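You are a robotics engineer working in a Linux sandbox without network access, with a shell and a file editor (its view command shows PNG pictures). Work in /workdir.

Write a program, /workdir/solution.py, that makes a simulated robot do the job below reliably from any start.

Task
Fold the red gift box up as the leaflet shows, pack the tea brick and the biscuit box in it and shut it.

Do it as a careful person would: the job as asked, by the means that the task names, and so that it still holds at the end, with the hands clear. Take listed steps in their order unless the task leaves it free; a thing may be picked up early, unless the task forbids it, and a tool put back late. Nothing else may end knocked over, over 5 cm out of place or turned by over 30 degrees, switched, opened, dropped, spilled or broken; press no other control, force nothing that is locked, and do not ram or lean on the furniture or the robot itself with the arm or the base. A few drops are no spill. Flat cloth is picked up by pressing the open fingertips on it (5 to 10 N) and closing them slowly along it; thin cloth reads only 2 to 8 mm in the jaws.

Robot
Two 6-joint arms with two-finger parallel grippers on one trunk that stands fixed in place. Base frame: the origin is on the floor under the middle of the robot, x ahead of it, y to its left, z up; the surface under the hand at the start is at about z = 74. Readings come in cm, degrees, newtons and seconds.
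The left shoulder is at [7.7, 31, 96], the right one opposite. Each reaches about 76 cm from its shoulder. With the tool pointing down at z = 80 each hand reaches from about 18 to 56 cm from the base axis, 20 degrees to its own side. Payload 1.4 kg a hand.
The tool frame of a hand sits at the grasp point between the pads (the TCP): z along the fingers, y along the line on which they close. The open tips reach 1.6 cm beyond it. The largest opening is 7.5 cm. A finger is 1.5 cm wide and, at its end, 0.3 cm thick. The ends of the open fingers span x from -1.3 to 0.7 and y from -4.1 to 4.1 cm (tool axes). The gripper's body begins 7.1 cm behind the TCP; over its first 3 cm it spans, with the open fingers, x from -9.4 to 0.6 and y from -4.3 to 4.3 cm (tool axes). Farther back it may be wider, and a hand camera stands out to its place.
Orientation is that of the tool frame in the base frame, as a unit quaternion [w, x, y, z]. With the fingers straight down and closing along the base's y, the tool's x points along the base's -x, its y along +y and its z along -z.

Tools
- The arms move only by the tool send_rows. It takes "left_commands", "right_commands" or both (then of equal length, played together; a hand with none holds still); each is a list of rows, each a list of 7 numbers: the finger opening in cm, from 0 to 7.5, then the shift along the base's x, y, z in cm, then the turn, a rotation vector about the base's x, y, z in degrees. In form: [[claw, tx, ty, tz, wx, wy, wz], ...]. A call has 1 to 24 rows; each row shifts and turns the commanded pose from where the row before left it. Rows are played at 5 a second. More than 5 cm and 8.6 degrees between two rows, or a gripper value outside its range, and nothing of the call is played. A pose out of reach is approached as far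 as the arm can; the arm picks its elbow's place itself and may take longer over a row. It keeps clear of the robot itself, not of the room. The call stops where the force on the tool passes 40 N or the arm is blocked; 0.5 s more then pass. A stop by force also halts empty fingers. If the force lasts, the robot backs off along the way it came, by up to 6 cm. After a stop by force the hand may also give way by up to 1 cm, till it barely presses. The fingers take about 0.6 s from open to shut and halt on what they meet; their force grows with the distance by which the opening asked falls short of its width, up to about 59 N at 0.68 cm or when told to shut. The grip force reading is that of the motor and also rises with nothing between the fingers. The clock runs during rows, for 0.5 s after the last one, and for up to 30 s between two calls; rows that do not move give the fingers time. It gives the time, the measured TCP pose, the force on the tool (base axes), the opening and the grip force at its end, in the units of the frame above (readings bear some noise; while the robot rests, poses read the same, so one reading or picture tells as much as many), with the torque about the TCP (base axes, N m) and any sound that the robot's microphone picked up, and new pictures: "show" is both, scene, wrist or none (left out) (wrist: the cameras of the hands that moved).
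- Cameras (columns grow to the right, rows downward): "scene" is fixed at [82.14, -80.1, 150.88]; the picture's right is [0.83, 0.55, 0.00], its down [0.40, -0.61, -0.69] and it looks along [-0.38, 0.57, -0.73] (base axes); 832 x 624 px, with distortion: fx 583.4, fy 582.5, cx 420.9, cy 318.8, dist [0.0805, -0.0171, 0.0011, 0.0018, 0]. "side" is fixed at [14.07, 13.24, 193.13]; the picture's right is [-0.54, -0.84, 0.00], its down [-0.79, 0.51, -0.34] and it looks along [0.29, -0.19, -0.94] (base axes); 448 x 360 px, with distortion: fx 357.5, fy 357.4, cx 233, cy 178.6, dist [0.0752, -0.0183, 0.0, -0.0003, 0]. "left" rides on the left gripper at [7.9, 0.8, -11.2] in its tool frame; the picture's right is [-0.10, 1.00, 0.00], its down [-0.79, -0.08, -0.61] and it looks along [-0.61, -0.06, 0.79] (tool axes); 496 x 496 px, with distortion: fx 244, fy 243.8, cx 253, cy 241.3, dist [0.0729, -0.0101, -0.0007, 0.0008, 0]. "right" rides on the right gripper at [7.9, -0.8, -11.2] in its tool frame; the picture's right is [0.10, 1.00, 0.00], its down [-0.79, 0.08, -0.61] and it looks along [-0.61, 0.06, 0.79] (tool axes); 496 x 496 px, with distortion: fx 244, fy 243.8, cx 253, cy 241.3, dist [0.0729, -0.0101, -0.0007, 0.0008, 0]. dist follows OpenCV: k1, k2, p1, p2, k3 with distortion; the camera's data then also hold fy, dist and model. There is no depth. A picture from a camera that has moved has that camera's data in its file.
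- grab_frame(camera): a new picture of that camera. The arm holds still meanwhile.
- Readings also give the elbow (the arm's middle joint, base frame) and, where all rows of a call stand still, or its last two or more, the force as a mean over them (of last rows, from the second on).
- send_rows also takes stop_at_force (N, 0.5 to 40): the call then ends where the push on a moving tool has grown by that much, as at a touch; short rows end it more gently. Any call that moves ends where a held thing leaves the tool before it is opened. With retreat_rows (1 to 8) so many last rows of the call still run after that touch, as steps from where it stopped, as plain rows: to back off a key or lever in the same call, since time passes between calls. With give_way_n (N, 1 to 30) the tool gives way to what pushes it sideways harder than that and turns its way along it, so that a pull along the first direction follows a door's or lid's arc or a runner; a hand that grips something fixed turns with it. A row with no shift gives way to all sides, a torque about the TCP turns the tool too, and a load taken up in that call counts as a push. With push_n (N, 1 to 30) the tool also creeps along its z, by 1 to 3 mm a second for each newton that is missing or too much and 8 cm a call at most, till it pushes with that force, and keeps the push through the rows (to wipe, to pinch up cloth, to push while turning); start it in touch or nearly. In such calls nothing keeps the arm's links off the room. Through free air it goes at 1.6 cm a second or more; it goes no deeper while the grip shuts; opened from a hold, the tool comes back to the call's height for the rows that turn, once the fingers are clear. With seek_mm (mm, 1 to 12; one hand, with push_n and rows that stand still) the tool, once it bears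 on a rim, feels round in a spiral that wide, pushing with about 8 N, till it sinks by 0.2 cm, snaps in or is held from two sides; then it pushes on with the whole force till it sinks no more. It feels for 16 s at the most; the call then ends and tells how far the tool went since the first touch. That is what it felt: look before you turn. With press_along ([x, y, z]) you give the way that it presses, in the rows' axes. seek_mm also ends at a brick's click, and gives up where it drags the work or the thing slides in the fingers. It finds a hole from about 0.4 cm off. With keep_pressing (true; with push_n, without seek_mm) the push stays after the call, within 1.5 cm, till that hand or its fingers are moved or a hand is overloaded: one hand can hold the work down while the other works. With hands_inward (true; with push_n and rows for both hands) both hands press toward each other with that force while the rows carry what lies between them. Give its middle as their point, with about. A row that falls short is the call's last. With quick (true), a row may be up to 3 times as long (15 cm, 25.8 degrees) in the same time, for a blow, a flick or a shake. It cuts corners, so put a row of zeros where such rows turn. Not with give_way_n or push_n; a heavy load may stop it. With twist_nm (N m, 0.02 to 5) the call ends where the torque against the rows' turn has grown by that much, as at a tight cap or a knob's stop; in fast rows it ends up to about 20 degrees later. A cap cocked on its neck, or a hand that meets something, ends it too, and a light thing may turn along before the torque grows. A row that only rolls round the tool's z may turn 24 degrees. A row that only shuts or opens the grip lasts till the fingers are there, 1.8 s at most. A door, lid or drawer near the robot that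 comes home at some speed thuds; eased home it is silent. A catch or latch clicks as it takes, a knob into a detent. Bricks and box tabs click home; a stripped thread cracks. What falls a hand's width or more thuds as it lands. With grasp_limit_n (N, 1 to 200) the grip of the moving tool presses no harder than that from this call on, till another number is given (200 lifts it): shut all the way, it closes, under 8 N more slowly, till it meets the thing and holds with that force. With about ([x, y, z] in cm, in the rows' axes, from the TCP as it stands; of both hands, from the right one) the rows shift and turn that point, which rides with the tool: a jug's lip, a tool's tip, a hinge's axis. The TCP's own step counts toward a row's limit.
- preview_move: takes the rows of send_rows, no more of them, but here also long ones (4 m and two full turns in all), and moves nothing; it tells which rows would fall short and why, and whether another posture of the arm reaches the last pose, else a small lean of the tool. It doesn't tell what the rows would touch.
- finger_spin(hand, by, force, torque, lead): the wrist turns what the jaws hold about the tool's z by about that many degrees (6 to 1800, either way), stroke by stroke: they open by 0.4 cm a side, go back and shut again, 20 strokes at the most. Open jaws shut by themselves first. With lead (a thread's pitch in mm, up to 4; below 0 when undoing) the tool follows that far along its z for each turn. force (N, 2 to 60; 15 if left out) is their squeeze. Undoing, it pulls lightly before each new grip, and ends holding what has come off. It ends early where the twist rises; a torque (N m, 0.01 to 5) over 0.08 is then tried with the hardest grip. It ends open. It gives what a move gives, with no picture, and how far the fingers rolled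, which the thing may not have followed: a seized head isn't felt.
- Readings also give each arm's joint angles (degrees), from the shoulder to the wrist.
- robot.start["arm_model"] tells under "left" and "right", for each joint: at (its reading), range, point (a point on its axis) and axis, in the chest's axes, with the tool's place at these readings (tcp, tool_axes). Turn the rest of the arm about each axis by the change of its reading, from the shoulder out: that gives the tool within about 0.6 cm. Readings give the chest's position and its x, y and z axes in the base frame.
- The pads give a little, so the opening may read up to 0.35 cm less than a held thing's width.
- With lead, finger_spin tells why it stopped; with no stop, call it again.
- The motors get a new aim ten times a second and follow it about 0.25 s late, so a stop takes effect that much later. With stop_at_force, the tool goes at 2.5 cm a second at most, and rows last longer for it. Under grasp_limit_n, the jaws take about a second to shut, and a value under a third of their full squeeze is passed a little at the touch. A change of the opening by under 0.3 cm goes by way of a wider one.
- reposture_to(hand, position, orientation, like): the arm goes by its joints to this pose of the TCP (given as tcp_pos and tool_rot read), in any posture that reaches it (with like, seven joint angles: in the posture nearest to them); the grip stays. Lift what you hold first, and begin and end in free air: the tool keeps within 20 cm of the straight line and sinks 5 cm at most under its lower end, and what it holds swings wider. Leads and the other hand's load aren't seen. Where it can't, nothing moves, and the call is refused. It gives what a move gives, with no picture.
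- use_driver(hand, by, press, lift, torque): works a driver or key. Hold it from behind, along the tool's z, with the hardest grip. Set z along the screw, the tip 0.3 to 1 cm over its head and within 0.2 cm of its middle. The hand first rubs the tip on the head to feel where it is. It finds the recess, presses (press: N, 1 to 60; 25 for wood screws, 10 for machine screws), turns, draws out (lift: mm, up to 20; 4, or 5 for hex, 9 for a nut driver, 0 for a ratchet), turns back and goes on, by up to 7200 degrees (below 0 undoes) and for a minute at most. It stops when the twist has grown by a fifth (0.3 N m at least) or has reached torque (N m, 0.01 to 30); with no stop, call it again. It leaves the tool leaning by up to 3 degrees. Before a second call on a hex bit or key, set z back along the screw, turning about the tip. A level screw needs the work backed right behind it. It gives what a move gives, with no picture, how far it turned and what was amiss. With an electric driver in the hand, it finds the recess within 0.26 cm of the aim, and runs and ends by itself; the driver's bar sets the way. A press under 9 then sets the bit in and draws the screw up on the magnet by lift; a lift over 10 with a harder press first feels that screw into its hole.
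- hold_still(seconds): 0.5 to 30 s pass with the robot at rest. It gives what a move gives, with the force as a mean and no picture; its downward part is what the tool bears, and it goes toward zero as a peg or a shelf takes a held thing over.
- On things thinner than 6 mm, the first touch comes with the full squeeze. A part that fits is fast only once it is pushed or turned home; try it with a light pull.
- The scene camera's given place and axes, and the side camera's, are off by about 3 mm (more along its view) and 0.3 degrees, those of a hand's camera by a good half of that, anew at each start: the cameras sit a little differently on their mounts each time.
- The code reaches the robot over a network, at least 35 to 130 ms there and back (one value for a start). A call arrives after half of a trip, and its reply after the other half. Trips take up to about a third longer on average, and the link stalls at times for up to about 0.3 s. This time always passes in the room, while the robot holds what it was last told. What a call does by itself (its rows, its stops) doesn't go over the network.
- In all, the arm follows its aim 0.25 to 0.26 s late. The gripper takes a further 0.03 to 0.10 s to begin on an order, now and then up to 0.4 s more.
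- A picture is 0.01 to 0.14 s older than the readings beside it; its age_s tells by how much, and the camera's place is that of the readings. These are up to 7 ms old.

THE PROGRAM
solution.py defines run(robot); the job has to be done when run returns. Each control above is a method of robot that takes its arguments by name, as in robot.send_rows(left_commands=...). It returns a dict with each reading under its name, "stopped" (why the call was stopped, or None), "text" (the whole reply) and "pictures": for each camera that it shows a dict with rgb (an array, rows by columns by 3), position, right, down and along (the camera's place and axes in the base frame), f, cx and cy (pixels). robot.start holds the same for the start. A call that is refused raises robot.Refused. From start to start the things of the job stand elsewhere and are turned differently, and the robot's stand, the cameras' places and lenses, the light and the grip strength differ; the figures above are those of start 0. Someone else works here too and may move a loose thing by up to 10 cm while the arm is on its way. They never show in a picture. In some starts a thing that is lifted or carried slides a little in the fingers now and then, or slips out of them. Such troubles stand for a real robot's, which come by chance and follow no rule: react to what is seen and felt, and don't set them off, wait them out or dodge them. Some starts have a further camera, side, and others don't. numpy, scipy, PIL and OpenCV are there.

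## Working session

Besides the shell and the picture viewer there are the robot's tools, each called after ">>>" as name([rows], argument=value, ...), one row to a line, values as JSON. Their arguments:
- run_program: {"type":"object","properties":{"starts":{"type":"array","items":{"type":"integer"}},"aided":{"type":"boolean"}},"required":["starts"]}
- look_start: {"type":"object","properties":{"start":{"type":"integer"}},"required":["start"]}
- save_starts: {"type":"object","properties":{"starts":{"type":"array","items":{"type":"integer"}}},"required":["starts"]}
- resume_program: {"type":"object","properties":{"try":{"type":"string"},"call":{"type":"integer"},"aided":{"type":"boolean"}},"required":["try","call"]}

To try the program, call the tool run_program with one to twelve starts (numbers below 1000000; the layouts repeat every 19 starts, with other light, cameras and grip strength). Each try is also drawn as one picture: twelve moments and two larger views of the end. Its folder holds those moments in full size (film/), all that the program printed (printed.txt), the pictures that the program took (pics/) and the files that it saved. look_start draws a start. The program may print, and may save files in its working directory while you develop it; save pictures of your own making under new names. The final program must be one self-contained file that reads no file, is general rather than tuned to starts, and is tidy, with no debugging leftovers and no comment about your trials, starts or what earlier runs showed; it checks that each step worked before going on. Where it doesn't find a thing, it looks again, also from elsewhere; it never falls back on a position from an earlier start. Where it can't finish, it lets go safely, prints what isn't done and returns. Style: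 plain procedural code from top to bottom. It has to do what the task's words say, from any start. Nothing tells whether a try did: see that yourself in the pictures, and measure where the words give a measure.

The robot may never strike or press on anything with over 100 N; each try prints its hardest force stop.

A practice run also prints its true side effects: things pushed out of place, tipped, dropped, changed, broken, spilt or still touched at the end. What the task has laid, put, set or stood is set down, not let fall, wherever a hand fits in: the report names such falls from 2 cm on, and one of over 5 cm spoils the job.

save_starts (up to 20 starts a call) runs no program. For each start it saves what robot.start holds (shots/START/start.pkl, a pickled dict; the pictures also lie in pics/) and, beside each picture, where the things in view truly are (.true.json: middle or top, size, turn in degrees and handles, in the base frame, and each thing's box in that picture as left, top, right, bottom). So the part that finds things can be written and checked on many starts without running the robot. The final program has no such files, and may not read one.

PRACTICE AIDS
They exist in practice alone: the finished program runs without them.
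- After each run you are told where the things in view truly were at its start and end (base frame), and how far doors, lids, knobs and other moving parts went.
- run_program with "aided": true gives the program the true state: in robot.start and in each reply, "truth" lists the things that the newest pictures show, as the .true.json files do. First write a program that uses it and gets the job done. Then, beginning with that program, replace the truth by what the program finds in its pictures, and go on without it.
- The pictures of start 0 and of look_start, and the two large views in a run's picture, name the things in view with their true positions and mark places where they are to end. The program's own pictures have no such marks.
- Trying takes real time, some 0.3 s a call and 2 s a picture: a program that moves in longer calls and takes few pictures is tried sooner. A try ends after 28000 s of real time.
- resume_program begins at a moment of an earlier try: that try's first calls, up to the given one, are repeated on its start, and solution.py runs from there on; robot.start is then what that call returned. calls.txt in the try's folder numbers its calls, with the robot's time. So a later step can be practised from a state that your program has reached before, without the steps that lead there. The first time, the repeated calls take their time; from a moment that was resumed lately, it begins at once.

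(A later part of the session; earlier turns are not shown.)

```bash
cd /workdir && cat dev/steps.py
```

```text
# ---------------------------------------------------------------- steps
PAD = (0.6, 0, 0)  # the corner of a fingertip that a forward lean sets on the table


def both(make):
    return {hand: make(hand) for hand in HANDS}


def other(hand):
    return HANDS[hand == "left"]


def set_place(value):
    S["x"][PLACE_AT:PLACE_AT + 3] = value


def guess(spread, **folds):
    for name, value in folds.items():
        expect(ANGLE_AT[name.replace("_", " ")], value, spread)


def stops(start, end, step):
    return np.linspace(start, end, int(abs(end - start) / step) + 2)[1:]


def turned_about(waypoint, point, turn, gap=None, force=NO_FORCE):
    """A waypoint carried round a point of the box frame."""
    frame = rot_z(place()[2])
    r, c = frame @ turn @ frame.T, to_base(point)
    return c + r @ (waypoint[0] - c), r @ waypoint[1], waypoint[2] if gap is None else gap, frame @ np.asarray(force, float)


def home(hand):
    return np.array([30, 32 * SIDE[hand], 94.0]), tool_axes(-30 * SIDE[hand], 10), 0.0, NO_FORCE


def raised(hand, by, gap=None):
    pos, tool, old_gap, _ = aimed(hand)
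    return pos + [0, 0, by], tool, old_gap if gap is None else gap, NO_FORCE


def look(reply=None):
    share = fit_views(views_of(reply or S["reply"]))
    seen(share)
    if share < 0.2:
        raise Trouble("the box is not where it should be")
    return share


def edge_way(hand, x, crease, r, angle, force=(0, 0), out=0.0, z0=0.0, drag=NO_FORCE):
    """One fingertip at the end of a flap that stands at this angle; the force is inward and upward."""
    s = SIDE[hand]
    point = (x, s * (crease + r * np.cos(angle * RAD) + out), z0 + r * np.sin(angle * RAD))
    tool = rot_x(s * 0.33 * angle) @ tool_axes(7 * s, 7 + 0.22 * angle, -9 * s)
    return way(point, tool, 3.4, int(s), np.array([0, -s * force[0], force[1]]) + drag, PAD)


def edge_tip(hand):
    return tip_now(hand, int(SIDE[hand]), PAD)


def land_at_ends(x, reach):
    """Set a fingertip of each hand on the table at opposite ends of the blank."""
    swing(**both(lambda h: edge_way(h, x, reach, 0, 0, out=1.2, z0=5)))
    move(8, **both(lambda h: edge_way(h, x, reach, 0, 0, out=1.2, z0=1.0)))
    move(1.5, **both(lambda h: edge_way(h, x, reach, 0, 0, (0, -3), 1.2)))


def leave_ends(x, reach):
    move(8, **both(lambda h: edge_way(h, x, reach, 0, 0, out=2.5, z0=max(edge_tip(h)[2], 0.3))))
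    move(12, 1, "both", **both(lambda h: raised(h, 8)))
    loosen_place(0.7, 2.5)


def carry(goal, x, reach):
    land_at_ends(x, reach)
    move(4, **both(lambda h: edge_way(h, x, reach, 0, 0, (6, -3))))
    paths, start = both(lambda h: []), place().copy()
    for f in np.linspace(0, 1, 6)[1:]:
        before = both(lambda h: to_base((x, SIDE[h] * reach, 0)))
        set_place(start + f * (goal - start))
        for h in HANDS:
            step = to_box(before[h]) - (x, SIDE[h] * reach, 0)
            paths[h].append(edge_way(h, x, reach, 0, 0, (6, -3), drag=-3.0 * step / max(np.linalg.norm(step), 0.2)))
    move(5, 1, **paths)
    leave_ends(x, reach)


def pry(x, crease, r, lift, knee, angle, squeeze=9.0):
    """Squeeze the blank end to end and bend both flaps up by the friction on their ends."""
    def edge(hand, a, force):
        return edge_way(hand, x, crease, r, a, force, 0.0, z0[hand])

    def load(a):
        return squeeze, min(lift, 0.6 + a * lift / knee) / np.cos(a * RAD) - squeeze * np.tan(a * RAD)

    land_at_ends(x, crease + r)
    move(3, 1, **both(lambda h: [edge_way(h, x, crease, r, 0, (inward, -5)) for inward in (4, squeeze)]))
    z0 = both(lambda h: edge_tip(h)[2])
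    asked, got = both(lambda h: 0.0), both(lambda h: 0.0)
    for _ in range(11):
        for h in HANDS:
            asked[h] += np.clip(0.9 * (angle + 3 - got[h]), 0, 8)
        move(3, 1, **both(lambda h: edge(h, asked[h], load(got[h]))))
        got = both(lambda h: np.degrees(np.arcsin(np.clip((edge_tip(h)[2] - z0[h]) / r, 0, 1))))
        dev("pry", *got.values())
        slipped = edge_tip("left")[1] - edge_tip("right")[1] < sum(crease + r * np.cos(got[h] * RAD) for h in HANDS) - 3
        if slipped or min(got.values()) > angle - 2:
            break
    move(3, **both(lambda h: [edge(h, got[h] - 15, load(got[h] - 15)), edge(h, got[h] - 15, (0, 0))]))
    leave_ends(x, crease + r)


def park_dev(hand, name, spot, start=11):
    import json, glob
    t = [t for f in glob.glob("/workdir/shots/%d/pics/*.true.json" % start) for t in json.load(open(f))["things"] if t["name"] == name][0]
    yaw = (t["yaw"] + 90) % 180 - 90
    def grip(xy, z, yaw, gap):
        tool = tool_axes(yaw, 25)
        return np.array([*xy, TABLE_Z + z]) - tool @ TIP, tool, gap, NO_FORCE
    swing(**{hand: grip(t["centre"][:2], 9, yaw, 7.5)})
    move(8, 1, **{hand: grip(t["centre"][:2], 0.8, yaw, 7.5)})
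    move(8, 3, **{hand: grip(t["centre"][:2], 0.8, yaw, 0.0)})
    move(10, **{hand: [grip(t["centre"][:2], 2.2, yaw, 0.0), grip(spot, 2.2, 0, 0.0), grip(spot, 0.7, 0, 0.0)]})
    move(8, 2, **{hand: grip(spot, 0.7, 0, 7.5)})
    move(12, **{hand: raised(hand, 9)})
    swing(**{hand: home(hand)})


def press(hand, point, lean, force):
    """Hold the box down with shut fingertips."""
    swing(**{hand: way((*point, 8), lean)})
    move(8, **{hand: way((*point, 1.3), lean)})
    move(1.5, **{hand: way((*point, 0.5), lean, force=(0, 0, -3))})
    move(8, **{hand: way((*point, 0.5), lean, force=(0, 0, -force))})


def let_go(hand, by=9):
    move(10, **{hand: [raised(hand, 0), raised(hand, by)]})


def aside(hand, gap=0.0):
    return way((-3, 21 * SIDE[hand], 17), (-45 * SIDE[hand], 25, 0), gap)


def step_back(cm=0.5, degrees=1.5):
    """Lift both hands off, take them aside and see how the box stands."""
    move(14, **both(lambda h: [raised(h, 0), raised(h, max(0.0, 9.5 - tip_aimed(h)[2]))]))
    swing(1, "both", **both(lambda h: aside(h, S["gap"][h])))
    loosen_place(cm, degrees)
    return look()


def crease_back_ear(hand):
    """Fold a back ear flat onto the lying wall, so that it springs back to upright."""
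    s, name = SIDE[hand], hand + " back ear"

    def behind(angle, force=0.0):
        along, normal = rot_x(s * angle) @ [0, s, 0], rot_x(s * angle) @ [0, 0, 1]
        lean = (10 * s, 0, -s * np.interp(angle, (90, 170), (35, 15)))
        return way([9, 9.5 * s, 0.15] + 4.2 * along - 0.45 * normal, lean, force=force * normal)

    press(other(hand), (9, -3 * s), (-30 * s, 3, 17 * s), 18)
    swing(**{hand: way((9, 18 * s, 5), (10 * s, 0, -35 * s))})
    move(8, **{hand: [way((9, y * s, 0.6), (10 * s, 0, -35 * s)) for y in (16.5, 14.2)]})
    guess(4, **{name: 172})
    move(10, **{hand: [behind(a, 2) for a in stops(15, 174, 15)]})
    wait(0.5)
    guess(6, **{name: 92})
    move(12, **{hand: [behind(a) for a in stops(174, 75, 20)]})
    step_back()


def grip_ear(hand, tilt, pitch, up=2.6):
    """Take a standing back ear between the pads; the wall stands at this tilt."""
    s, e = SIDE[hand], angles()[hand + " back ear"]

    def on_ear(back, gap):
        point = [5.9, 0, 0.15] + rot_y(-tilt) @ [up, s * (9.5 + 3.5 * np.cos(e * RAD)), 2.8]
        return way(point, (0, pitch, 0), gap, at=(0, 0, back))

    if np.linalg.norm(on_ear(0, 4)[0] - aimed(hand)[0]) > 7:
        swing(**{hand: on_ear(6, 4)})
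    move(10, **{hand: on_ear(0, 4)})
    move(10, 3, **{hand: on_ear(0, 0)})
    return aimed(hand)


def loosen_front(hand):
    """Keep the front wall on the table and tip the floor up by a back ear, which starts the front crease."""
    s, holder = SIDE[hand], other(hand)
    press(holder, (-8.3, -1 * s), (-35 * s, -10, 22 * s), 15)
    grip = grip_ear(hand, 0, -8)

    def tipped(angle, force=0.0):
        return turned_about(grip, (-5.9, 0, 0.15), rot_y(-angle), force=rot_y(-angle - 15) @ [0, 0, force])

    move(8, 3, **{hand: [tipped(a, 2.5) for a in stops(0, 58, 10)]})
    dev("tipped")
    move(10, **{hand: [tipped(a, 0.5) for a in stops(58, 22, 10)]})
    guess(6, front=26)
    move(8, **{holder: [raised(holder, 0), way((-9, -3 * s, 7), (-35 * s, -10, 22 * s))]})
    move(8, **{hand: [tipped(a) for a in stops(22, 0, 10)]})
    move(10, 2, **{hand: raised(hand, 0, 4)})
    step_back()


def crease_front_wall(hand, depth):
    """Fold the front wall down over the floor with the nearer of the open fingers."""
    s, start = SIDE[hand], angles()["front"]

    def behind(angle, force=0.0, r=None):
        along, normal = rot_y(angle) @ [-1, 0, 0], rot_y(angle) @ [0, 0, 1]
        r = np.interp(angle, (30, 90), (5.7, 5.0)) if r is None else r
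        lean = (-90 * s, 30, s * np.interp(angle, (50, 110), (25, 10)))
        return way([-5.9, 4.5 * s, 0.15] + r * along - 0.4 * normal, lean, 7.5, -int(s), force * normal)

    press(other(hand), (2.6, -4.5 * s), (20 * s, 14, 25 * s), 22)
    swing(**{hand: raised_from(behind(start - 12, r=7.3), 7)})
    move(8, **{hand: behind(start - 12, r=7.3)})
    for angle in (start - 8, *stops(start - 8, depth, 16), depth):
        guess(5, front=max(angle, start))
        nudge(hand, behind(angle, np.interp(angle, (start - 8, 55, 130, 150), (0, 4, 4, 9))), most=20)
    wait(12)
    guess(6, front=0.57 * depth)
    move(10, **{hand: [behind(a, np.interp(a, (90, depth), (0, 3))) for a in stops(depth, 75, 20)]})
    step_back()


def raised_from(waypoint, by):
    return (waypoint[0] + [0, 0, by], *waypoint[1:])


def crease_front_ear(hand, depth):
    """Pinch a front ear from above and twist it round toward its standing wall."""
    s, name = SIDE[hand], hand + " front ear"

    def held(angle, gap, z=3.3, lead=0.0):
        point = [-5.9, 9.5 * s, z] + rot_z(-s * angle) @ [0, 4.0 * s, 0]
        return way(point, (s * (90 - angle - lead), 0, 0), gap)

    press(other(hand), (0, -13 * s), (10 * s, 5, 15 * s), 15)
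    swing(**{hand: held(3, 4, 10, 17)})
    move(10, **{hand: held(3, 4, 3.3, 17)})
    move(8, 2, **{hand: held(20, 0)})
    guess(4, **{name: depth})
    move(8, **{hand: [held(a, 0) for a in stops(20, depth, 12)]})
    dev("twisted")
    wait(15)
    guess(6, **{name: 0.58 * depth})
    move(10, **{hand: [held(a, 0) for a in stops(depth, 0.58 * depth, 12)]})
    move(10, 1, **{hand: raised(hand, 0, 3)})
    guess(3, front=angles()["front"])
    step_back()


def guess_side(hand, spread, outer, fold):
    guess(spread, **{hand + " outer": outer, hand + " top": fold / 2, hand + " inner": fold / 2})


def on_flap(hand, outer, fold, roll, gap=0.0, force=0.0, r=4.6):
    """The inner fingertip behind the inner wall of a side flap that is bent by these angles."""
    s = SIDE[hand]
    point = np.array([-0.4 - max(roll, 0) * (0.03 + 0.004 * gap), 9.83 * s, 0.15])
    for length, angle in ((6.49, outer), (0.69, outer + fold / 2), (r, outer + fold)):
        point += rot_x(s * angle) @ [0, s * length, 0]
    normal = rot_x(s * (outer + fold)) @ [0, 0, 1]
    return way(point - 0.4 * normal, (0, 30, -s * roll), gap, -int(s), force * normal)


def raise_side(hand, gap):
    """Get under a side flap, stand it up and start its fold. A push low on the inner wall breaks the lower crease first."""
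    s = SIDE[hand]
    swing(**{hand: way((-1.4, 26 * s, 5), (0, 30, -35 * s))})
    move(8, **{hand: [way((-1.4, y * s, 0.8), (0, 30, -35 * s)) for y in (25, 22.6)]})
    guess_side(hand, 5, 90, 20)
    move(10, **{hand: [on_flap(hand, a, 20, 35, force=1.0, r=np.interp(a, (50, 90), (4.6, 2.3))) for a in stops(4, 90, 15)]})
    move(8, 1, **{hand: on_flap(hand, 90, 22, 30, gap, 1.5, 2.3)})
    move(4, 1, **{hand: [on_flap(hand, 90, fold, 30, gap, force, 2.3) for fold, force in ((30, 4), (42, 6.5), (55, 6.5))]})
    trace(hand)


def bend_side(hand):
    """Bend a side flap so far that it stays half rolled, and will pass inside the lid's wing."""
    press(other(hand), (-0.5, -4 * SIDE[hand]), (0, 12, 12 * SIDE[hand]), 24)
    raise_side(hand, 0.0)
    guess_side(hand, 5, 90, 65)
    move(8, **{hand: on_flap(hand, 90, 66, 28, force=3.5, r=3.5)})
    trace(hand)
    wait(3)
    guess_side(hand, 8, 50, 38)
    move(10, **{hand: [on_flap(hand, 80, 55, 28), on_flap(hand, 60, 40, 30), on_flap(hand, 42, 30, 30)]})
    step_back()


def crank_back_wall(hand, start, end, pitch):
    """Turn the back wall up by one of its ears."""
    grip = grip_ear(hand, start, pitch, 3.4)

    def cranked(angle, force):
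        return turned_about(grip, (5.9, 0, 0.15), rot_y(start - angle), force=rot_y(-angle - 37) @ [-0.5 * angle / 10, 0, force])

    for angle in stops(start, end, 20):
        guess(4, back=angle)
        nudge(hand, cranked(angle, 2), speed=10)
    return cranked


def crease_back_wall(hand):
    """Turn the back wall upright in two grips; let go, it stays more than half way up."""
    s = SIDE[hand]
    press(other(hand), (-0.3, -5.2 * s), (0, 27, 9 * s), 15)
    for start, end, pitch, rest in ((0, 56, -6, 25), (25, 92, -16, 46)):
        cranked = crank_back_wall(hand, start, end, pitch)
        wait(3 if start == 0 else 8)
        guess(4, back=rest)
        move(10, **{hand: [cranked(a, 0) for a in stops(end, rest, 10)]})
        move(10, 1, **{hand: raised(hand, 0, 4)})
        dev("free")
    step_back()


def on_side_wall(hand, z, gap, force=0.0):
    return way((-0.4, 9.5 * SIDE[hand], z), (0, 30, 0), gap, force=(0, 0, -force))


def roll_side(hand):
    """Straddle a side flap, shut the fingers on it and press its tabs into the floor."""
    a = angles()
    outer, fold = a[hand + " outer"], a[hand + " top"] + a[hand + " inner"]
    if outer < 20:
        raise_side(hand, 7.5)
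        start = [on_flap(hand, 90, 72, 27, 7.5, 3.5, 3.6)]
    else:
        swing(**{hand: raised_from(on_flap(hand, outer - 12, fold - 10, 25, 7.5), 4)})
        start = [on_flap(hand, outer - 12, fold - 10, 25, 7.5), on_flap(hand, 90, 40, 25, 7.5, 1), on_flap(hand, 90, 70, 25, 7.5, 2)]
    guess_side(hand, 4, 90, 90)
    move(8, **{hand: start + [on_flap(hand, 90, 90, 25, 7.5, 2)]})
    trace(hand)
    guess_side(hand, 4, 90, 145)
    move(6, **{hand: [straddle(hand, fold, roll) for fold, roll in ((98, 18), (110, 10), (125, 4), (142, 0))]})
    trace(hand)
    wait(7)
    guess_side(hand, 2, 90, 180)
    S["clicks"] = 0
    move(6, **{hand: [straddle(hand, fold, -1) for fold in (155, 165)]})
    trace(hand)
    move(4, 1, **{hand: on_side_wall(hand, 1.7, 1.7, 5)})
    trace(hand)
    for gap, force in ((0.8, 5), (0.8, 10), (0.8, 15), (0.0, 15)):
        move(4, 2, **{hand: on_side_wall(hand, 1.7, gap, force)})
        trace(hand)
        print(S["reply"][hand + "_grip_force"], end="")
    S["x"][PLACE_AT:PLACE_AT + 2] += rot_z(place()[2])[:2, 1] * (tip_now(hand) - tip_aimed(hand))[1]
    move(6, 1, **{hand: [on_side_wall(hand, 1.7, 0.0), on_side_wall(hand, 1.7, 3.0)]})
    trace(hand)
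    move(10, **{hand: [on_side_wall(hand, 8.3, 3.0), on_side_wall(hand, 8.0, 0.0)]})
    move(2, 1, **{hand: on_side_wall(hand, 7.1, 0.0, 4)})
    move(2, 1, **{hand: on_side_wall(hand, 7.1, 0.0, 14)})
    trace(hand)
    move(10, **{hand: on_side_wall(hand, 8.5, 0.0)})
    if not S["clicks"] and "DRY" not in globals():
        raise Trouble("the %s wall's tabs did not click" % hand)


def hold_side_wall(hand):
    move(10, **{hand: [on_side_wall(hand, 8.5, 3.0), on_side_wall(hand, 3.0, 3.0)]})
    move(10, 3, **{hand: on_side_wall(hand, 3.0, 0.0)})
    move(10, **{hand: on_side_wall(hand, 3.0, 0.0, 14)})


def loose(hand, gap=4.5):
    """Stop pushing, and open the fingers where they are."""
    move(10, 1, **{hand: [raised(hand, 0), raised(hand, 0, gap)]})


def straddle(hand, fold, roll):
    """The inner fingertip on the inner wall, and the outer finger's pad against the upright outer wall."""
    s = SIDE[hand]
    pos, tool = on_flap(hand, 90, fold, roll)[:2]
    tip = to_box(pos + tool @ TIP)
    across, up = 9.95 - s * tip[1], 6.6 - tip[2]
    gap = across / np.cos(roll * RAD) if roll > 0 else across * np.cos(roll * RAD) - up * np.sin(roll * RAD)
    force = (0, -s * np.interp(fold, (90, 110, 150, 180), (1, 2, 1, 0)), np.interp(fold, (90, 150, 180), (-2, -2.5, -2)))
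    return way(tip, (0, 30, -s * roll), gap, -int(s), force)


def pack_dev(hand, name, spot):
    t = truth().get(name)
    centre, yaw = (t["centre"][:2], (t["yaw"] + 90) % 180 - 90) if t else ((45, 46 if hand == "left" else -42.7), 0)
    width = 5.2 if hand == "left" else 4.8
    def grip(z, gap):
        tool = tool_axes(yaw, 30)
        return np.array([*centre, TABLE_Z + z]) - tool @ TIP, tool, gap, NO_FORCE
    def over(z, gap=0.0, back=0.0, force=0.0):
        return way((spot[0] - back, spot[1], z), (0, 30, 0), gap, force=(0, 0, -force))
    swing(**{hand: grip(8, 7.5)})
    move(8, 1, **{hand: grip(0.9, 7.5)})
    move(8, 3, **{hand: grip(0.9, 0.0)})
    move(12, **{hand: [grip(9.5, 0.0), way((-4, 22 * SIDE[hand], 9.5), (0, 30, 0)), over(9.5, back=4)]})
    move(10, 1, "both", **{hand: over(9.5)})
    move(6, **{hand: over(2.2)})
    move(2, 1, **{hand: over(1.2, force=2)})
    trace(hand)
    move(6, 1, **{hand: over(1.2, width + 0.9)})
    move(10, **{hand: over(9.5, width + 0.9)})
    swing(**{hand: aside(hand)})
    t = truth().get(name)
    print(name, t and (to_box(np.array(t["centre"])), t["yaw"]))


def on_lid(point, tilt):
    """A point given along the lid, across it and off its inner face; the lid leans forward by the tilt."""
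    return [5.9, 0, 0.15] + rot_y(-angles()["back"]) @ [6.51, 0, 0] + rot_y(-90 - tilt) @ np.asarray(point, float)


def lid_tilt():
    return angles()["back"] + angles()["lid"] - 90


def hold_front_wall(hand):
    def at(z, gap, force=0.0):
        return way((-6.05, 5 * SIDE[hand], z), (-90 * SIDE[hand], 42, 0), gap, force=(0, 0, -force))

    swing(**{hand: at(10, 3)})
    move(10, **{hand: at(3.6, 3)})
    move(10, 3, **{hand: at(3.6, 0)})
    move(10, **{hand: at(3.6, 0, 14)})


def crease_wing(hand):
    """Twist a wing square, then pinch it flat against the lid, so that it springs back to square and no farther."""
    s, name, tilt = SIDE[hand], hand + " wing", lid_tilt()
    tool = rot_y(-tilt) @ tool_axes(-90 * s, 61, 0)

    def held(angle, gap, r=3.0):
        point = on_lid([6.3, 8.7 * s, 0] + rot_x(s * angle) @ [0, r * s, 0], tilt)
        return way(point, rot_y(-tilt) @ tool_axes(s * (angle - 90), 48, 0), gap)

    def behind(angle, force=0.0, r=4.5):
        along, normal = rot_x(s * angle) @ [0, s, 0], rot_x(s * angle) @ [0, 0, 1]
        point = on_lid([6.3, 8.7 * s, 0] + r * along - 0.45 * normal, tilt)
        return way(point, tool, 7.5, -int(s), rot_y(-90 - tilt) @ normal * force)

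    def pinch(gap):
        return way(on_lid((6.3, 5.6 * s, max(gap / 2 - 0.4, 0.2)), tilt), tool, gap)

    hold_front_wall(other(hand))
    swing(**{hand: raised_from(held(12, 4.5, 7.0), 2)})
    move(10, **{hand: held(5, 4.5)})
    move(10, 2, **{hand: held(5, 0)})
    guess(4, **{name: 105})
    move(10, **{hand: [held(a, 0) for a in stops(5, 105, 12)]})
    trace(hand)
    guess(4, **{name: 52})
    move(12, **{hand: [held(a, 0) for a in stops(105, 52, 15)]})
    move(12, **{hand: [held(52, 3), held(52, 3, 7.0), behind(25, r=7.0), behind(35)]})
    trace(hand)
    guess(4, **{name: 112})
    move(8, **{hand: [behind(a, (a - 50) / 20) for a in stops(50, 112, 20)]})
    trace(hand)
    guess(4, **{name: 172})
    move(6, **{hand: [pinch(4.8), pinch(3.0), pinch(1.2)]})
    move(6, 2, **{hand: pinch(0.0)})
    trace(hand)
    guess(5, **{name: 90})
    move(8, **{hand: [pinch(1.2), pinch(5.0), behind(105), behind(75), behind(60, r=7.0)]})
    loose(other(hand))
    guess(4, lid=angles()["lid"])
    step_back()


def crease_tuck(hand, depth):
    """Pinch the tuck flap and turn it forward. It has to stay springy, as it holds the lid shut."""
    s, start = SIDE[hand], lid_tilt()

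    def held(angle, gap, back=0.0):
        tilt = start - angle / 10
        point = on_lid([11.44, 3 * s, 0] + rot_y(-angle) @ [2.6, 0, 0], tilt)
        return way(point, rot_y(-tilt - angle) @ tool_axes(-90 * s, 50, 0), gap, at=(0, 0, back))

    hold_front_wall(other(hand))
    swing(**{hand: held(0, 5, 7)})
    move(10, **{hand: held(0, 5)})
    move(10, 3, **{hand: held(0, 0)})
    guess(4, tuck=depth)
    for angle in stops(0, depth, 35):
        move(8, **{hand: [held(a, 0) for a in (angle - 20, angle - 10, angle)]})
        trace(hand)
    guess(6, tuck=0.52 * depth)
    move(10, **{hand: [held(a, 0) for a in stops(depth, 0.52 * depth, 12)]})
    move(10, 1, **{hand: held(0.52 * depth, 4)})
    move(10, **{hand: held(0.52 * depth, 4, 7)})
    loose(other(hand))
    guess(4, lid=angles()["lid"])
    step_back()


def roof(hand, tilt, tuck, force=(0, 0)):
    """One fingertip on the tuck flap and the other on the lid."""
    s = SIDE[hand]
    ridge = on_lid((11.44, 0, -0.15), tilt)
    slope, down = np.tan(max(tilt, 0) * RAD), -np.cos((tilt + tuck) * RAD)
    r = np.clip(7.0 / max(np.sin((tilt + tuck) * RAD) + slope * down, 0.1), 1.0, 4.3)
    tip = on_lid([11.44, s, 0] + rot_y(-tuck) @ [r, 0, -0.15], tilt)
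    gap = ridge[0] + max(ridge[2] - tip[2], 0) * slope - tip[0] + np.interp(tuck, (85, 100), (1.5, 0))
    return way(tip, (-90 * s, 25, 0), min(gap, 7.5), -int(s), (force[0], 0, -force[1]), PAD)


def shut_lid(hand):
    """Fold the tuck flap in with one finger while the other brings the lid down."""
    s, stop, start = SIDE[hand], other(hand), lid_tilt()
    behind = [way((x, -7 * s, z), (0, -8, 42 * s)) for x, z in ((8.5, 8), (8.5, 2.0), (6.9, 2.0))]
    swing(**{stop: behind[0], hand: raised_from(roof(hand, start, angles()["tuck"] - 12), 3)})
    move(8, **{stop: behind[1:], hand: roof(hand, start, angles()["tuck"] - 12)})
    move(8, **{hand: [roof(hand, start + 4, 75, (0, 1.5)), roof(hand, start + 8, 92, (0.5, 3))]})
    trace(hand)
    for tilt, tuck in ((10, 101), (22, 103), (34, 104), (45, 106), (54, 108), (61, 108), (67, 107), (73, 103), (79, 98)):
        guess(4, lid=tilt + 90 - angles()["back"], tuck=tuck)
        nudge(hand, roof(hand, tilt, tuck, (np.interp(tilt, (10, 55, 67, 79), (0, 2.5, 2.5, 0)), 4)), 6)
    move(10, **{hand: [way((-4, s, 11), (-90 * s, 25, 0), 7.5, -int(s)), way((-4, s, 11), (-90 * s, 25, 0))]})
    dev("let go")
    guess(3, lid=180 - angles()["back"], tuck=90)
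    move(4, **{hand: way((-4, s, 7.1), (-90 * s, 25, 0), force=(0, 0, -6))})
    trace(hand)
    wait(10)
    move(8, **{stop: behind[1]})
    step_back()
```

```bash
cd /workdir && cat dev/mot.py dev/est.py
```

```text
# ---------------------------------------------------------------- moving
STICK = np.array([0.24, 0.8, 0.6, 0.45, 0.5, 0.42])  # degrees by which friction holds each joint back
STIFF = np.array([70.0, 70.0, 80.0, 14.0, 14.0, 8.0])  # N m per radian of each joint's servo
TIP = np.array([0.0, 0.0, 1.75])  # end of the shut fingers in the tool frame
NO_FORCE = np.zeros(3)


class Trouble(Exception):
    pass


def to_base(point):
    """A point of the box frame (z from the table up) in the base frame."""
    return rot_z(place()[2]) @ np.asarray(point, float) + [place()[0], place()[1], TABLE_Z]


def to_box(point):
    return rot_z(place()[2]).T @ (point - [place()[0], place()[1], TABLE_Z])


def way(point, lean, gap=0.0, finger=0, force=NO_FORCE, at=(0, 0, 0)):
    """A waypoint in the box frame: the fingertips (or that of one finger) on a point, pushing with a force."""
    turn = rot_z(place()[2])
    tool = turn @ (lean if np.ndim(lean) == 2 else tool_axes(*lean))
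    return to_base(point) - tool @ (TIP + [0, finger * gap / 2, 0] + at), tool, gap, turn @ np.asarray(force, float)


def aimed(hand):
    return (*true_chain(hand, S["want"][hand], S["x"])[2:], S["gap"][hand], S["push"][hand])


def reachable(hand, pose, room=2.0):
    return joint_room(joints_for(hand, *pose[:2])) >= room


def lead_for(hand, q, force):
    """Degrees by which the joints must be led for the fingertips to push with this force."""
    points, axes, pos, tool = arm_chain(hand, q)
    return np.degrees(np.sum(axes * np.cross(pos + tool @ TIP - points, force), 1) / 100 / STIFF)


def rows_to(poses):
    """Rows for send_rows through lists of (position, axes, opening), and the entry that each row heads for."""
    rows, heads = {hand: [] for hand in poses}, []
    for k in range(len(next(iter(poses.values())))):
        steps = {}
        for hand, track in poses.items():
            old = track[k - 1] if k else S["aim"][hand]
            steps[hand] = np.r_[track[k][0] - old[0], turn_between(old[1], track[k][1])]
        parts = int(max(max(np.linalg.norm(v[:3]) / 4.8, np.linalg.norm(v[3:]) / 8.4) for v in steps.values())) + 1
        if len(heads) + parts > 24:
            break
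        heads += [k] * parts
        for hand, v in steps.items():
            rows[hand] += [[float(poses[hand][k][2]), *(float(c) for c in v / parts)]] * parts
    return rows, heads


def play(tracks, show="none", **options):
    """Run lists of (joints, opening, force), one to a row, leading each joint by its friction and its load."""
    for hand, track in tracks.items():
        tight = min((row[0] for row in track), key=joint_room)
        if joint_room(tight) < 0.8:
            raise Trouble("a pose lies out of the %s arm's reach %s" % (hand, np.round(tight)))
    poses = {hand: [] for hand in tracks}
    for hand, track in tracks.items():
        S["extra"][hand] = NO_FORCE
        for q, gap, force in track:
            S["drag"][hand] = np.clip(S["drag"][hand] + (q - S["want"][hand]) / 0.1, -1, 1)
            poses[hand].append((*forward(hand, q + STICK * S["drag"][hand] + lead_for(hand, q, force)), gap))
            S["want"][hand], S["gap"][hand], S["push"][hand] = q, gap, force
    while True:
        rows, heads = rows_to(poses)
        left = len(next(iter(poses.values()))) - heads[-1] - 1
        reply = S["reply"] = S["robot"].send_rows(show="none" if left else show, **options,
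                                                  **{hand + "_commands": rows[hand] for hand in rows})
        why = reply["stopped"] or next((reply[key] for key in reply if "out of reach" in key), None)
        done = heads[-1] + 1
        S["clicks"] += reply.get("heard", "").count("click")
        if not why:
            S["aim"].update({hand: track[done - 1][:2] for hand, track in poses.items()})
        elif "left the tool" in why and not S["load"]:
            row = re.search(r"row (\d+)", why)
            done = heads[min(int(row.group(1)), len(heads)) - 1] if row else 0
            for hand in HANDS:
                poses.setdefault(hand, [(*S["aim"][hand], S["gap"][hand])] * (heads[-1] + 1 + left))
                S["aim"][hand] = read_pose(reply, hand)
        else:
            for hand in HANDS if reply["stopped"] else tracks:
                S["aim"][hand], S["want"][hand] = read_pose(reply, hand), read_joints(reply, hand)
                S["drag"][hand], S["push"][hand] = np.zeros(6), NO_FORCE
            note(reply, tracks)
            raise Trouble(why)
        note(reply, tracks)
        poses = {hand: track[done:] for hand, track in poses.items()}
        if not left and not why:
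            return reply


def move(speed=12.0, rest=0, show="none", squeeze=None, **paths):
    """Take the hands through lists of waypoints, in straight lines and in step with each other."""
    paths = {hand: [aimed(hand)] + (path if isinstance(path, list) else [path]) for hand, path in paths.items()}
    tracks = {hand: [] for hand in paths}
    for k in range(1, max(len(path) for path in paths.values())):
        legs = {hand: (path[min(k - 1, len(path) - 1)], path[min(k, len(path) - 1)]) for hand, path in paths.items()}
        count = max(max(np.linalg.norm(b[0] - a[0]) * 5 / speed, np.linalg.norm(turn_between(a[1], b[1])) / min(6.0, speed),
                        abs(b[2] - a[2]) / 2.0, np.linalg.norm(b[3] - a[3]) / 6.0) for a, b in legs.values())
        count = max(1, int(np.ceil(count - 1e-6)))
        for hand, (a, b) in legs.items():
            turn = turn_between(a[1], b[1])
            for f in np.arange(1, count + 1) / count:
                tool = turned(turn * f) @ a[1]
                tip = (a[0] + a[1] @ TIP) * (1 - f) + (b[0] + b[1] @ TIP) * f
                tracks[hand].append((joints_for(hand, tip - tool @ TIP, tool), a[2] + (b[2] - a[2]) * f, a[3] + (b[3] - a[3]) * f))
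    for hand, track in tracks.items():
        track += [track[-1] if track else (S["want"][hand], S["gap"][hand], S["push"][hand])] * rest
    return play(tracks, show, **({"grasp_limit_n": squeeze} if squeeze else {}))


def swing(rest=0, show="none", **targets):
    """Take the hands to waypoints through free air, turning the joints evenly."""
    goal = {hand: joints_for(hand, *target[:2]) for hand, target in targets.items()}
    count = 1
    while True:
        tracks = {hand: [S["want"][hand] + (q - S["want"][hand]) * i / count for i in range(count + 1)]
                  for hand, q in goal.items()}
        poses = [[forward(hand, q) for q in track] for hand, track in tracks.items()]
        if all(np.linalg.norm(b[0] - a[0]) < 3.2 and np.linalg.norm(turn_between(a[1], b[1])) < 6.0
               for row in poses for a, b in zip(row, row[1:])):
            break
        count += 1
    return play({hand: [(q, targets[hand][2], NO_FORCE) for q in track[1:] + [track[-1]] * rest]
                 for hand, track in tracks.items()}, show)


def tip_now(hand, finger=0, at=(0, 0, 0)):
    pos, tool = hand_pose(hand)
    return to_box(pos + tool @ (TIP + [0, finger * S["gap"][hand] / 2, 0] + at))


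def tip_aimed(hand, finger=0, at=(0, 0, 0)):
    pos, tool = aimed(hand)[:2]
    return to_box(pos + tool @ (TIP + [0, finger * S["gap"][hand] / 2, 0] + at))


def missing_force(hand):
    """The further push (box frame) that would bring the fingertips to where they are aimed."""
    q = S["want"][hand]
    points, axes, pos, tool = arm_chain(hand, q)
    levers = np.cross(axes, pos + tool @ TIP - points)
    give = levers.T @ (levers / STIFF[:, None]) / 100
    return rot_z(-place()[2]) @ np.linalg.solve(give, rot_z(place()[2]) @ (tip_aimed(hand) - tip_now(hand)))


def nudge(hand, waypoint, speed=8.0, gain=0.7, most=12.0):
    """Go to a waypoint against an unknown load, with the push that was missing at the ones before."""
    extra = S["extra"][hand]
    move(speed, **{hand: (*waypoint[:3], waypoint[3] + extra)})
    trace(hand)
    S["extra"][hand] = extra + gain * rot_z(place()[2]) @ missing_force(hand)
    if np.linalg.norm(S["extra"][hand]) > most:
        raise Trouble("the %s hand is held back" % hand)


def wait(seconds):
    S["reply"] = S["robot"].hold_still(seconds=seconds)
    note(S["reply"], {})

# ---------------------------------------------------------------- what is known, and how well
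# One state vector holds the errors of both arms (joint offsets, mount of the arm, mount of its
# camera), those of the fixed cameras, the box's place and the angle of every crease.
ARM_AT = {"left": 0, "right": 18}
CAMERA_AT = {"scene": 36, "side": 42}
PLACE_AT = 48
ANGLE_AT = {name: 50 + i for i, name in enumerate(NAMES) if i}
STATE_SIZE = 50 + len(NAMES)
RAD = np.pi / 180
S = {}


def descends(name, root):
    return name == root or (PANELS[name][0] is not None and descends(PANELS[name][0], root))


RIDES_ON = np.array([[descends(name, root) for root in NAMES[1:]] for name in NAMES], float)


def begin(robot):
    arm = [0.7, 0.7, 0.7, 2.8, 2.8, 2.8, 1.2, 0.9, 0.5, 0.3, 0.4, 0.3, 0.17, 0.12, 0.17, 0.2, 0.25, 0.15]
    fixed = [0.4, 0.4, 0.4, 0.3, 0.3, 0.3]
    S.clear()
    S.update(robot=robot, reply=robot.start, load=None, clicks=0, x=np.zeros(STATE_SIZE),
             cov=np.diag(np.array(arm * 2 + fixed * 2 + [2.0, 2.0, 3.0] + [0.05] * (len(NAMES) - 1)) ** 2),
             aim={h: read_pose(robot.start, h) for h in HANDS},
             want={h: read_joints(robot.start, h) for h in HANDS},
             drag={h: np.zeros(6) for h in HANDS},
             push={h: np.zeros(3) for h in HANDS},
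             extra={h: np.zeros(3) for h in HANDS},
             gap={h: 7.5 for h in HANDS})


def place():
    return S["x"][PLACE_AT:PLACE_AT + 3]


def angles(x=None):
    x = S["x"] if x is None else x
    return {name: x[i] for name, i in ANGLE_AT.items()}


def expect(index, value, spread):
    """Forget what was known of one figure of the state and put a guess in its place."""
    S["x"][index] = value
    S["cov"][index, :] = S["cov"][:, index] = 0.0
    S["cov"][index, index] = spread ** 2


def loosen_place(cm, degrees):
    for i, spread in enumerate((cm, cm, degrees)):
        S["cov"][PLACE_AT + i, PLACE_AT + i] += spread ** 2


def turned(rotvec):
    return Rot.from_rotvec(np.asarray(rotvec) * RAD).as_matrix()


def joint_slack(hand, q, x):
    """True joint angles less the read ones: offsets, and sag and play under the arm's weight."""
    points, axes, _, tool = arm_chain(hand, q)
    masses = ((1, (points[1] + points[2]) / 2, 1.3), (2, (points[2] + points[3]) / 2, 1.0),
              (3, (points[3] + points[4]) / 2, 0.45), (5, points[4] + tool @ [0.6, 0, 4.8], 1.1))
    load = np.zeros(6)
    for last, centre, kg in masses:
        arm = centre - points[:last + 1]
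        load[:last + 1] += (arm[:, 0] * axes[:last + 1, 1] - arm[:, 1] * axes[:last + 1, 0]) * kg * 0.0981
    slack = np.array([0, 0.05, 0, 0.3, 0.3, 0.3]) * load + np.array([0, 0, 0, 0.13, 0.13, 0.13]) * np.tanh(load / 0.1)
    slack[0] = -0.15 * S["drag"][hand][0]
    return x[ARM_AT[hand]:ARM_AT[hand] + 6] + slack


def arm_mount(hand, x):
    i = ARM_AT[hand]
    r = turned(x[i + 9:i + 12] + [0, -0.7, 0])
    foot = np.array([6.0, 30.0 * SIDE[hand], 96.0])
    return r, foot - r @ foot + x[i + 6:i + 9]


def true_chain(hand, q, x):
    points, axes, pos, tool = arm_chain(hand, q + joint_slack(hand, q, x))
    r, t = arm_mount(hand, x)
    return points @ r.T + t, axes @ r.T, r @ pos + t, r @ tool


def joints_for(hand, pos, tool):
    """The joint readings at which the tool truly has this pose."""
    r, t = arm_mount(hand, S["x"])
    q = inverse(hand, r.T @ (pos - t), r.T @ tool)
    return q - joint_slack(hand, q, S["x"])


def hand_pose(hand):
    """Where the tool truly is now."""
    return true_chain(hand, inverse(hand, *read_pose(S["reply"], hand)), S["x"])[2:]


def screws(points, axes):
    """Twists (per degree) of turns about axes through points, one to a column."""
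    return np.vstack([np.cross(points, axes).T, np.asarray(axes).T]) * RAD


def shifts(axes):
    return np.vstack([np.asarray(axes).T, np.zeros((3, len(axes)))])


def view_pose(view, x, wobble):
    """A camera's true place and axes, and how they move with the state and with its own wobble."""
    name = view["name"]
    moves = np.zeros((6, STATE_SIZE))
    if name in HANDS:
        i = ARM_AT[name]
        points, axes, tcp, tool = true_chain(name, view["q"], x)
        pos = tcp + tool @ (view["mount pos"] + x[i + 12:i + 15])
        frame = tool @ turned(x[i + 15:i + 18]) @ view["mount axes"]
        moves[:, i:i + 18] = np.hstack([screws(points, axes), shifts(np.eye(3)), screws([points[0]] * 3, np.eye(3)),
                                        shifts(tool.T), screws([pos] * 3, tool.T)])
    else:
        i = CAMERA_AT[name]
        pos, frame = view["pos"] + x[i:i + 3], turned(x[i + 3:i + 6]) @ view["axes"]
        moves[:, i:i + 6] = np.hstack([shifts(np.eye(3)), screws([pos] * 3, np.eye(3))])
    own = np.hstack([shifts(np.eye(3)), screws([pos] * 3, np.eye(3))])
    return pos + wobble[:3], turned(wobble[3:]) @ frame, moves, own


def views_of(reply):
    views = []
    for name, pic in reply["pictures"].items():
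        view = make_view(pic)
        view["name"] = name
        view["wobble"] = np.array([0.06] * 3 + [0.13] * 3) if name in HANDS else np.full(6, 0.01)
        if name in HANDS:
            pos, tool = read_pose(reply, name)
            view.update({"q": inverse(name, pos, tool), "mount pos": tool.T @ (view["pos"] - pos),
                         "mount axes": tool.T @ view["axes"]})
        views.append(view)
    return views


def edge_terms(view, x, wobble, cov, least, most):
    """Offsets between the box's outline and the picture's edges, and their derivatives."""
    pos, axes, moves, own = view_pose(view, x, wobble)
    frames = panel_frames(x[PLACE_AT:PLACE_AT + 3], angles(x))
    index, uv, normal = silhouette(view, pos, axes, frames)
    if len(index) < 4:
        return None
    panel = RIM_PANEL[index]
    world = carried(frames, panel, RIM_POINT[index])
    c = (world - pos) @ axes
    g = np.stack([normal[:, 0], normal[:, 1], -np.sum(normal * c[:, :2], 1) / c[:, 2]], 1)
    g = (g * view["k"][0, 0] / c[:, 2:]) @ axes.T
    wrench = np.hstack([g, np.cross(world, g)])
    jac = -wrench @ moves
    jac[:, PLACE_AT:PLACE_AT + 3] = wrench @ np.hstack([shifts(np.eye(3)[:2]), screws([frames["floor"][1]], [[0, 0, 1]])])
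    pivots = [frames[n][0] @ [*PANELS[n][1], 0] + frames[n][1] for n in NAMES[1:]]
    creases = [frames[n][0] @ [*PANELS[n][2], 0] for n in NAMES[1:]]
    jac[:, PLACE_AT + 3:] = (wrench @ screws(pivots, creases)) * RIDES_ON[panel]
    doubt = np.sqrt(np.sum((jac @ cov) * jac, 1))
    reach = np.clip(3 * doubt + 2, least, most)
    offset = find_edges(view, uv, normal, int(np.ceil(reach.max())))
    ok = np.abs(np.nan_to_num(offset, nan=1e3)) <= reach
    return offset[ok], jac[ok], -wrench[ok] @ own, reach[ok], panel[ok], len(index)


def fit_views(views, steps=(60, 45, 30, 20, 12, 8, 5, 3, 3)):
    """Bring the state into line with the outline of the box in these views. Returns the share of it found."""
    n = STATE_SIZE
    size = n + 6 * len(views)
    prior = np.zeros((size, size))
    prior[:n, :n] = np.linalg.inv(S["cov"])
    prior[n:, n:] = np.diag(np.concatenate([v["wobble"] for v in views]) ** -2.0)
    start = np.r_[S["x"], np.zeros(size - n)]
    x = start.copy()
    for most in steps:
        info, pull, found, sought = prior.copy(), prior @ (start - x), 0, 0
        for k, view in enumerate(views):
            own = slice(n + 6 * k, n + 6 * k + 6)
            terms = edge_terms(view, x[:n], x[own], S["cov"], 3, most)
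            if terms:
                offset, jac, jac_own, reach, panel, count = terms
                full = np.zeros((len(offset), size))
                full[:, :n], full[:, own] = jac, jac_own
                scale = np.maximum(reach / 4, 0.7)
                weight = 0.15 / (scale ** 2 + offset ** 2)
                info += full.T @ (full * weight[:, None])
                pull += full.T @ (weight * offset)
                found, sought = found + np.sum(np.abs(offset) < 1.5), sought + count
        x += np.linalg.solve(info, pull)
    S["x"], S["cov"] = x[:n], np.linalg.inv(info)[:n, :n]
    for k, view in enumerate(views):
        view["true pos"], view["true axes"] = view_pose(view, S["x"], x[n + 6 * k:n + 6 * k + 6])[:2]
    return found / max(sought, 1)
```

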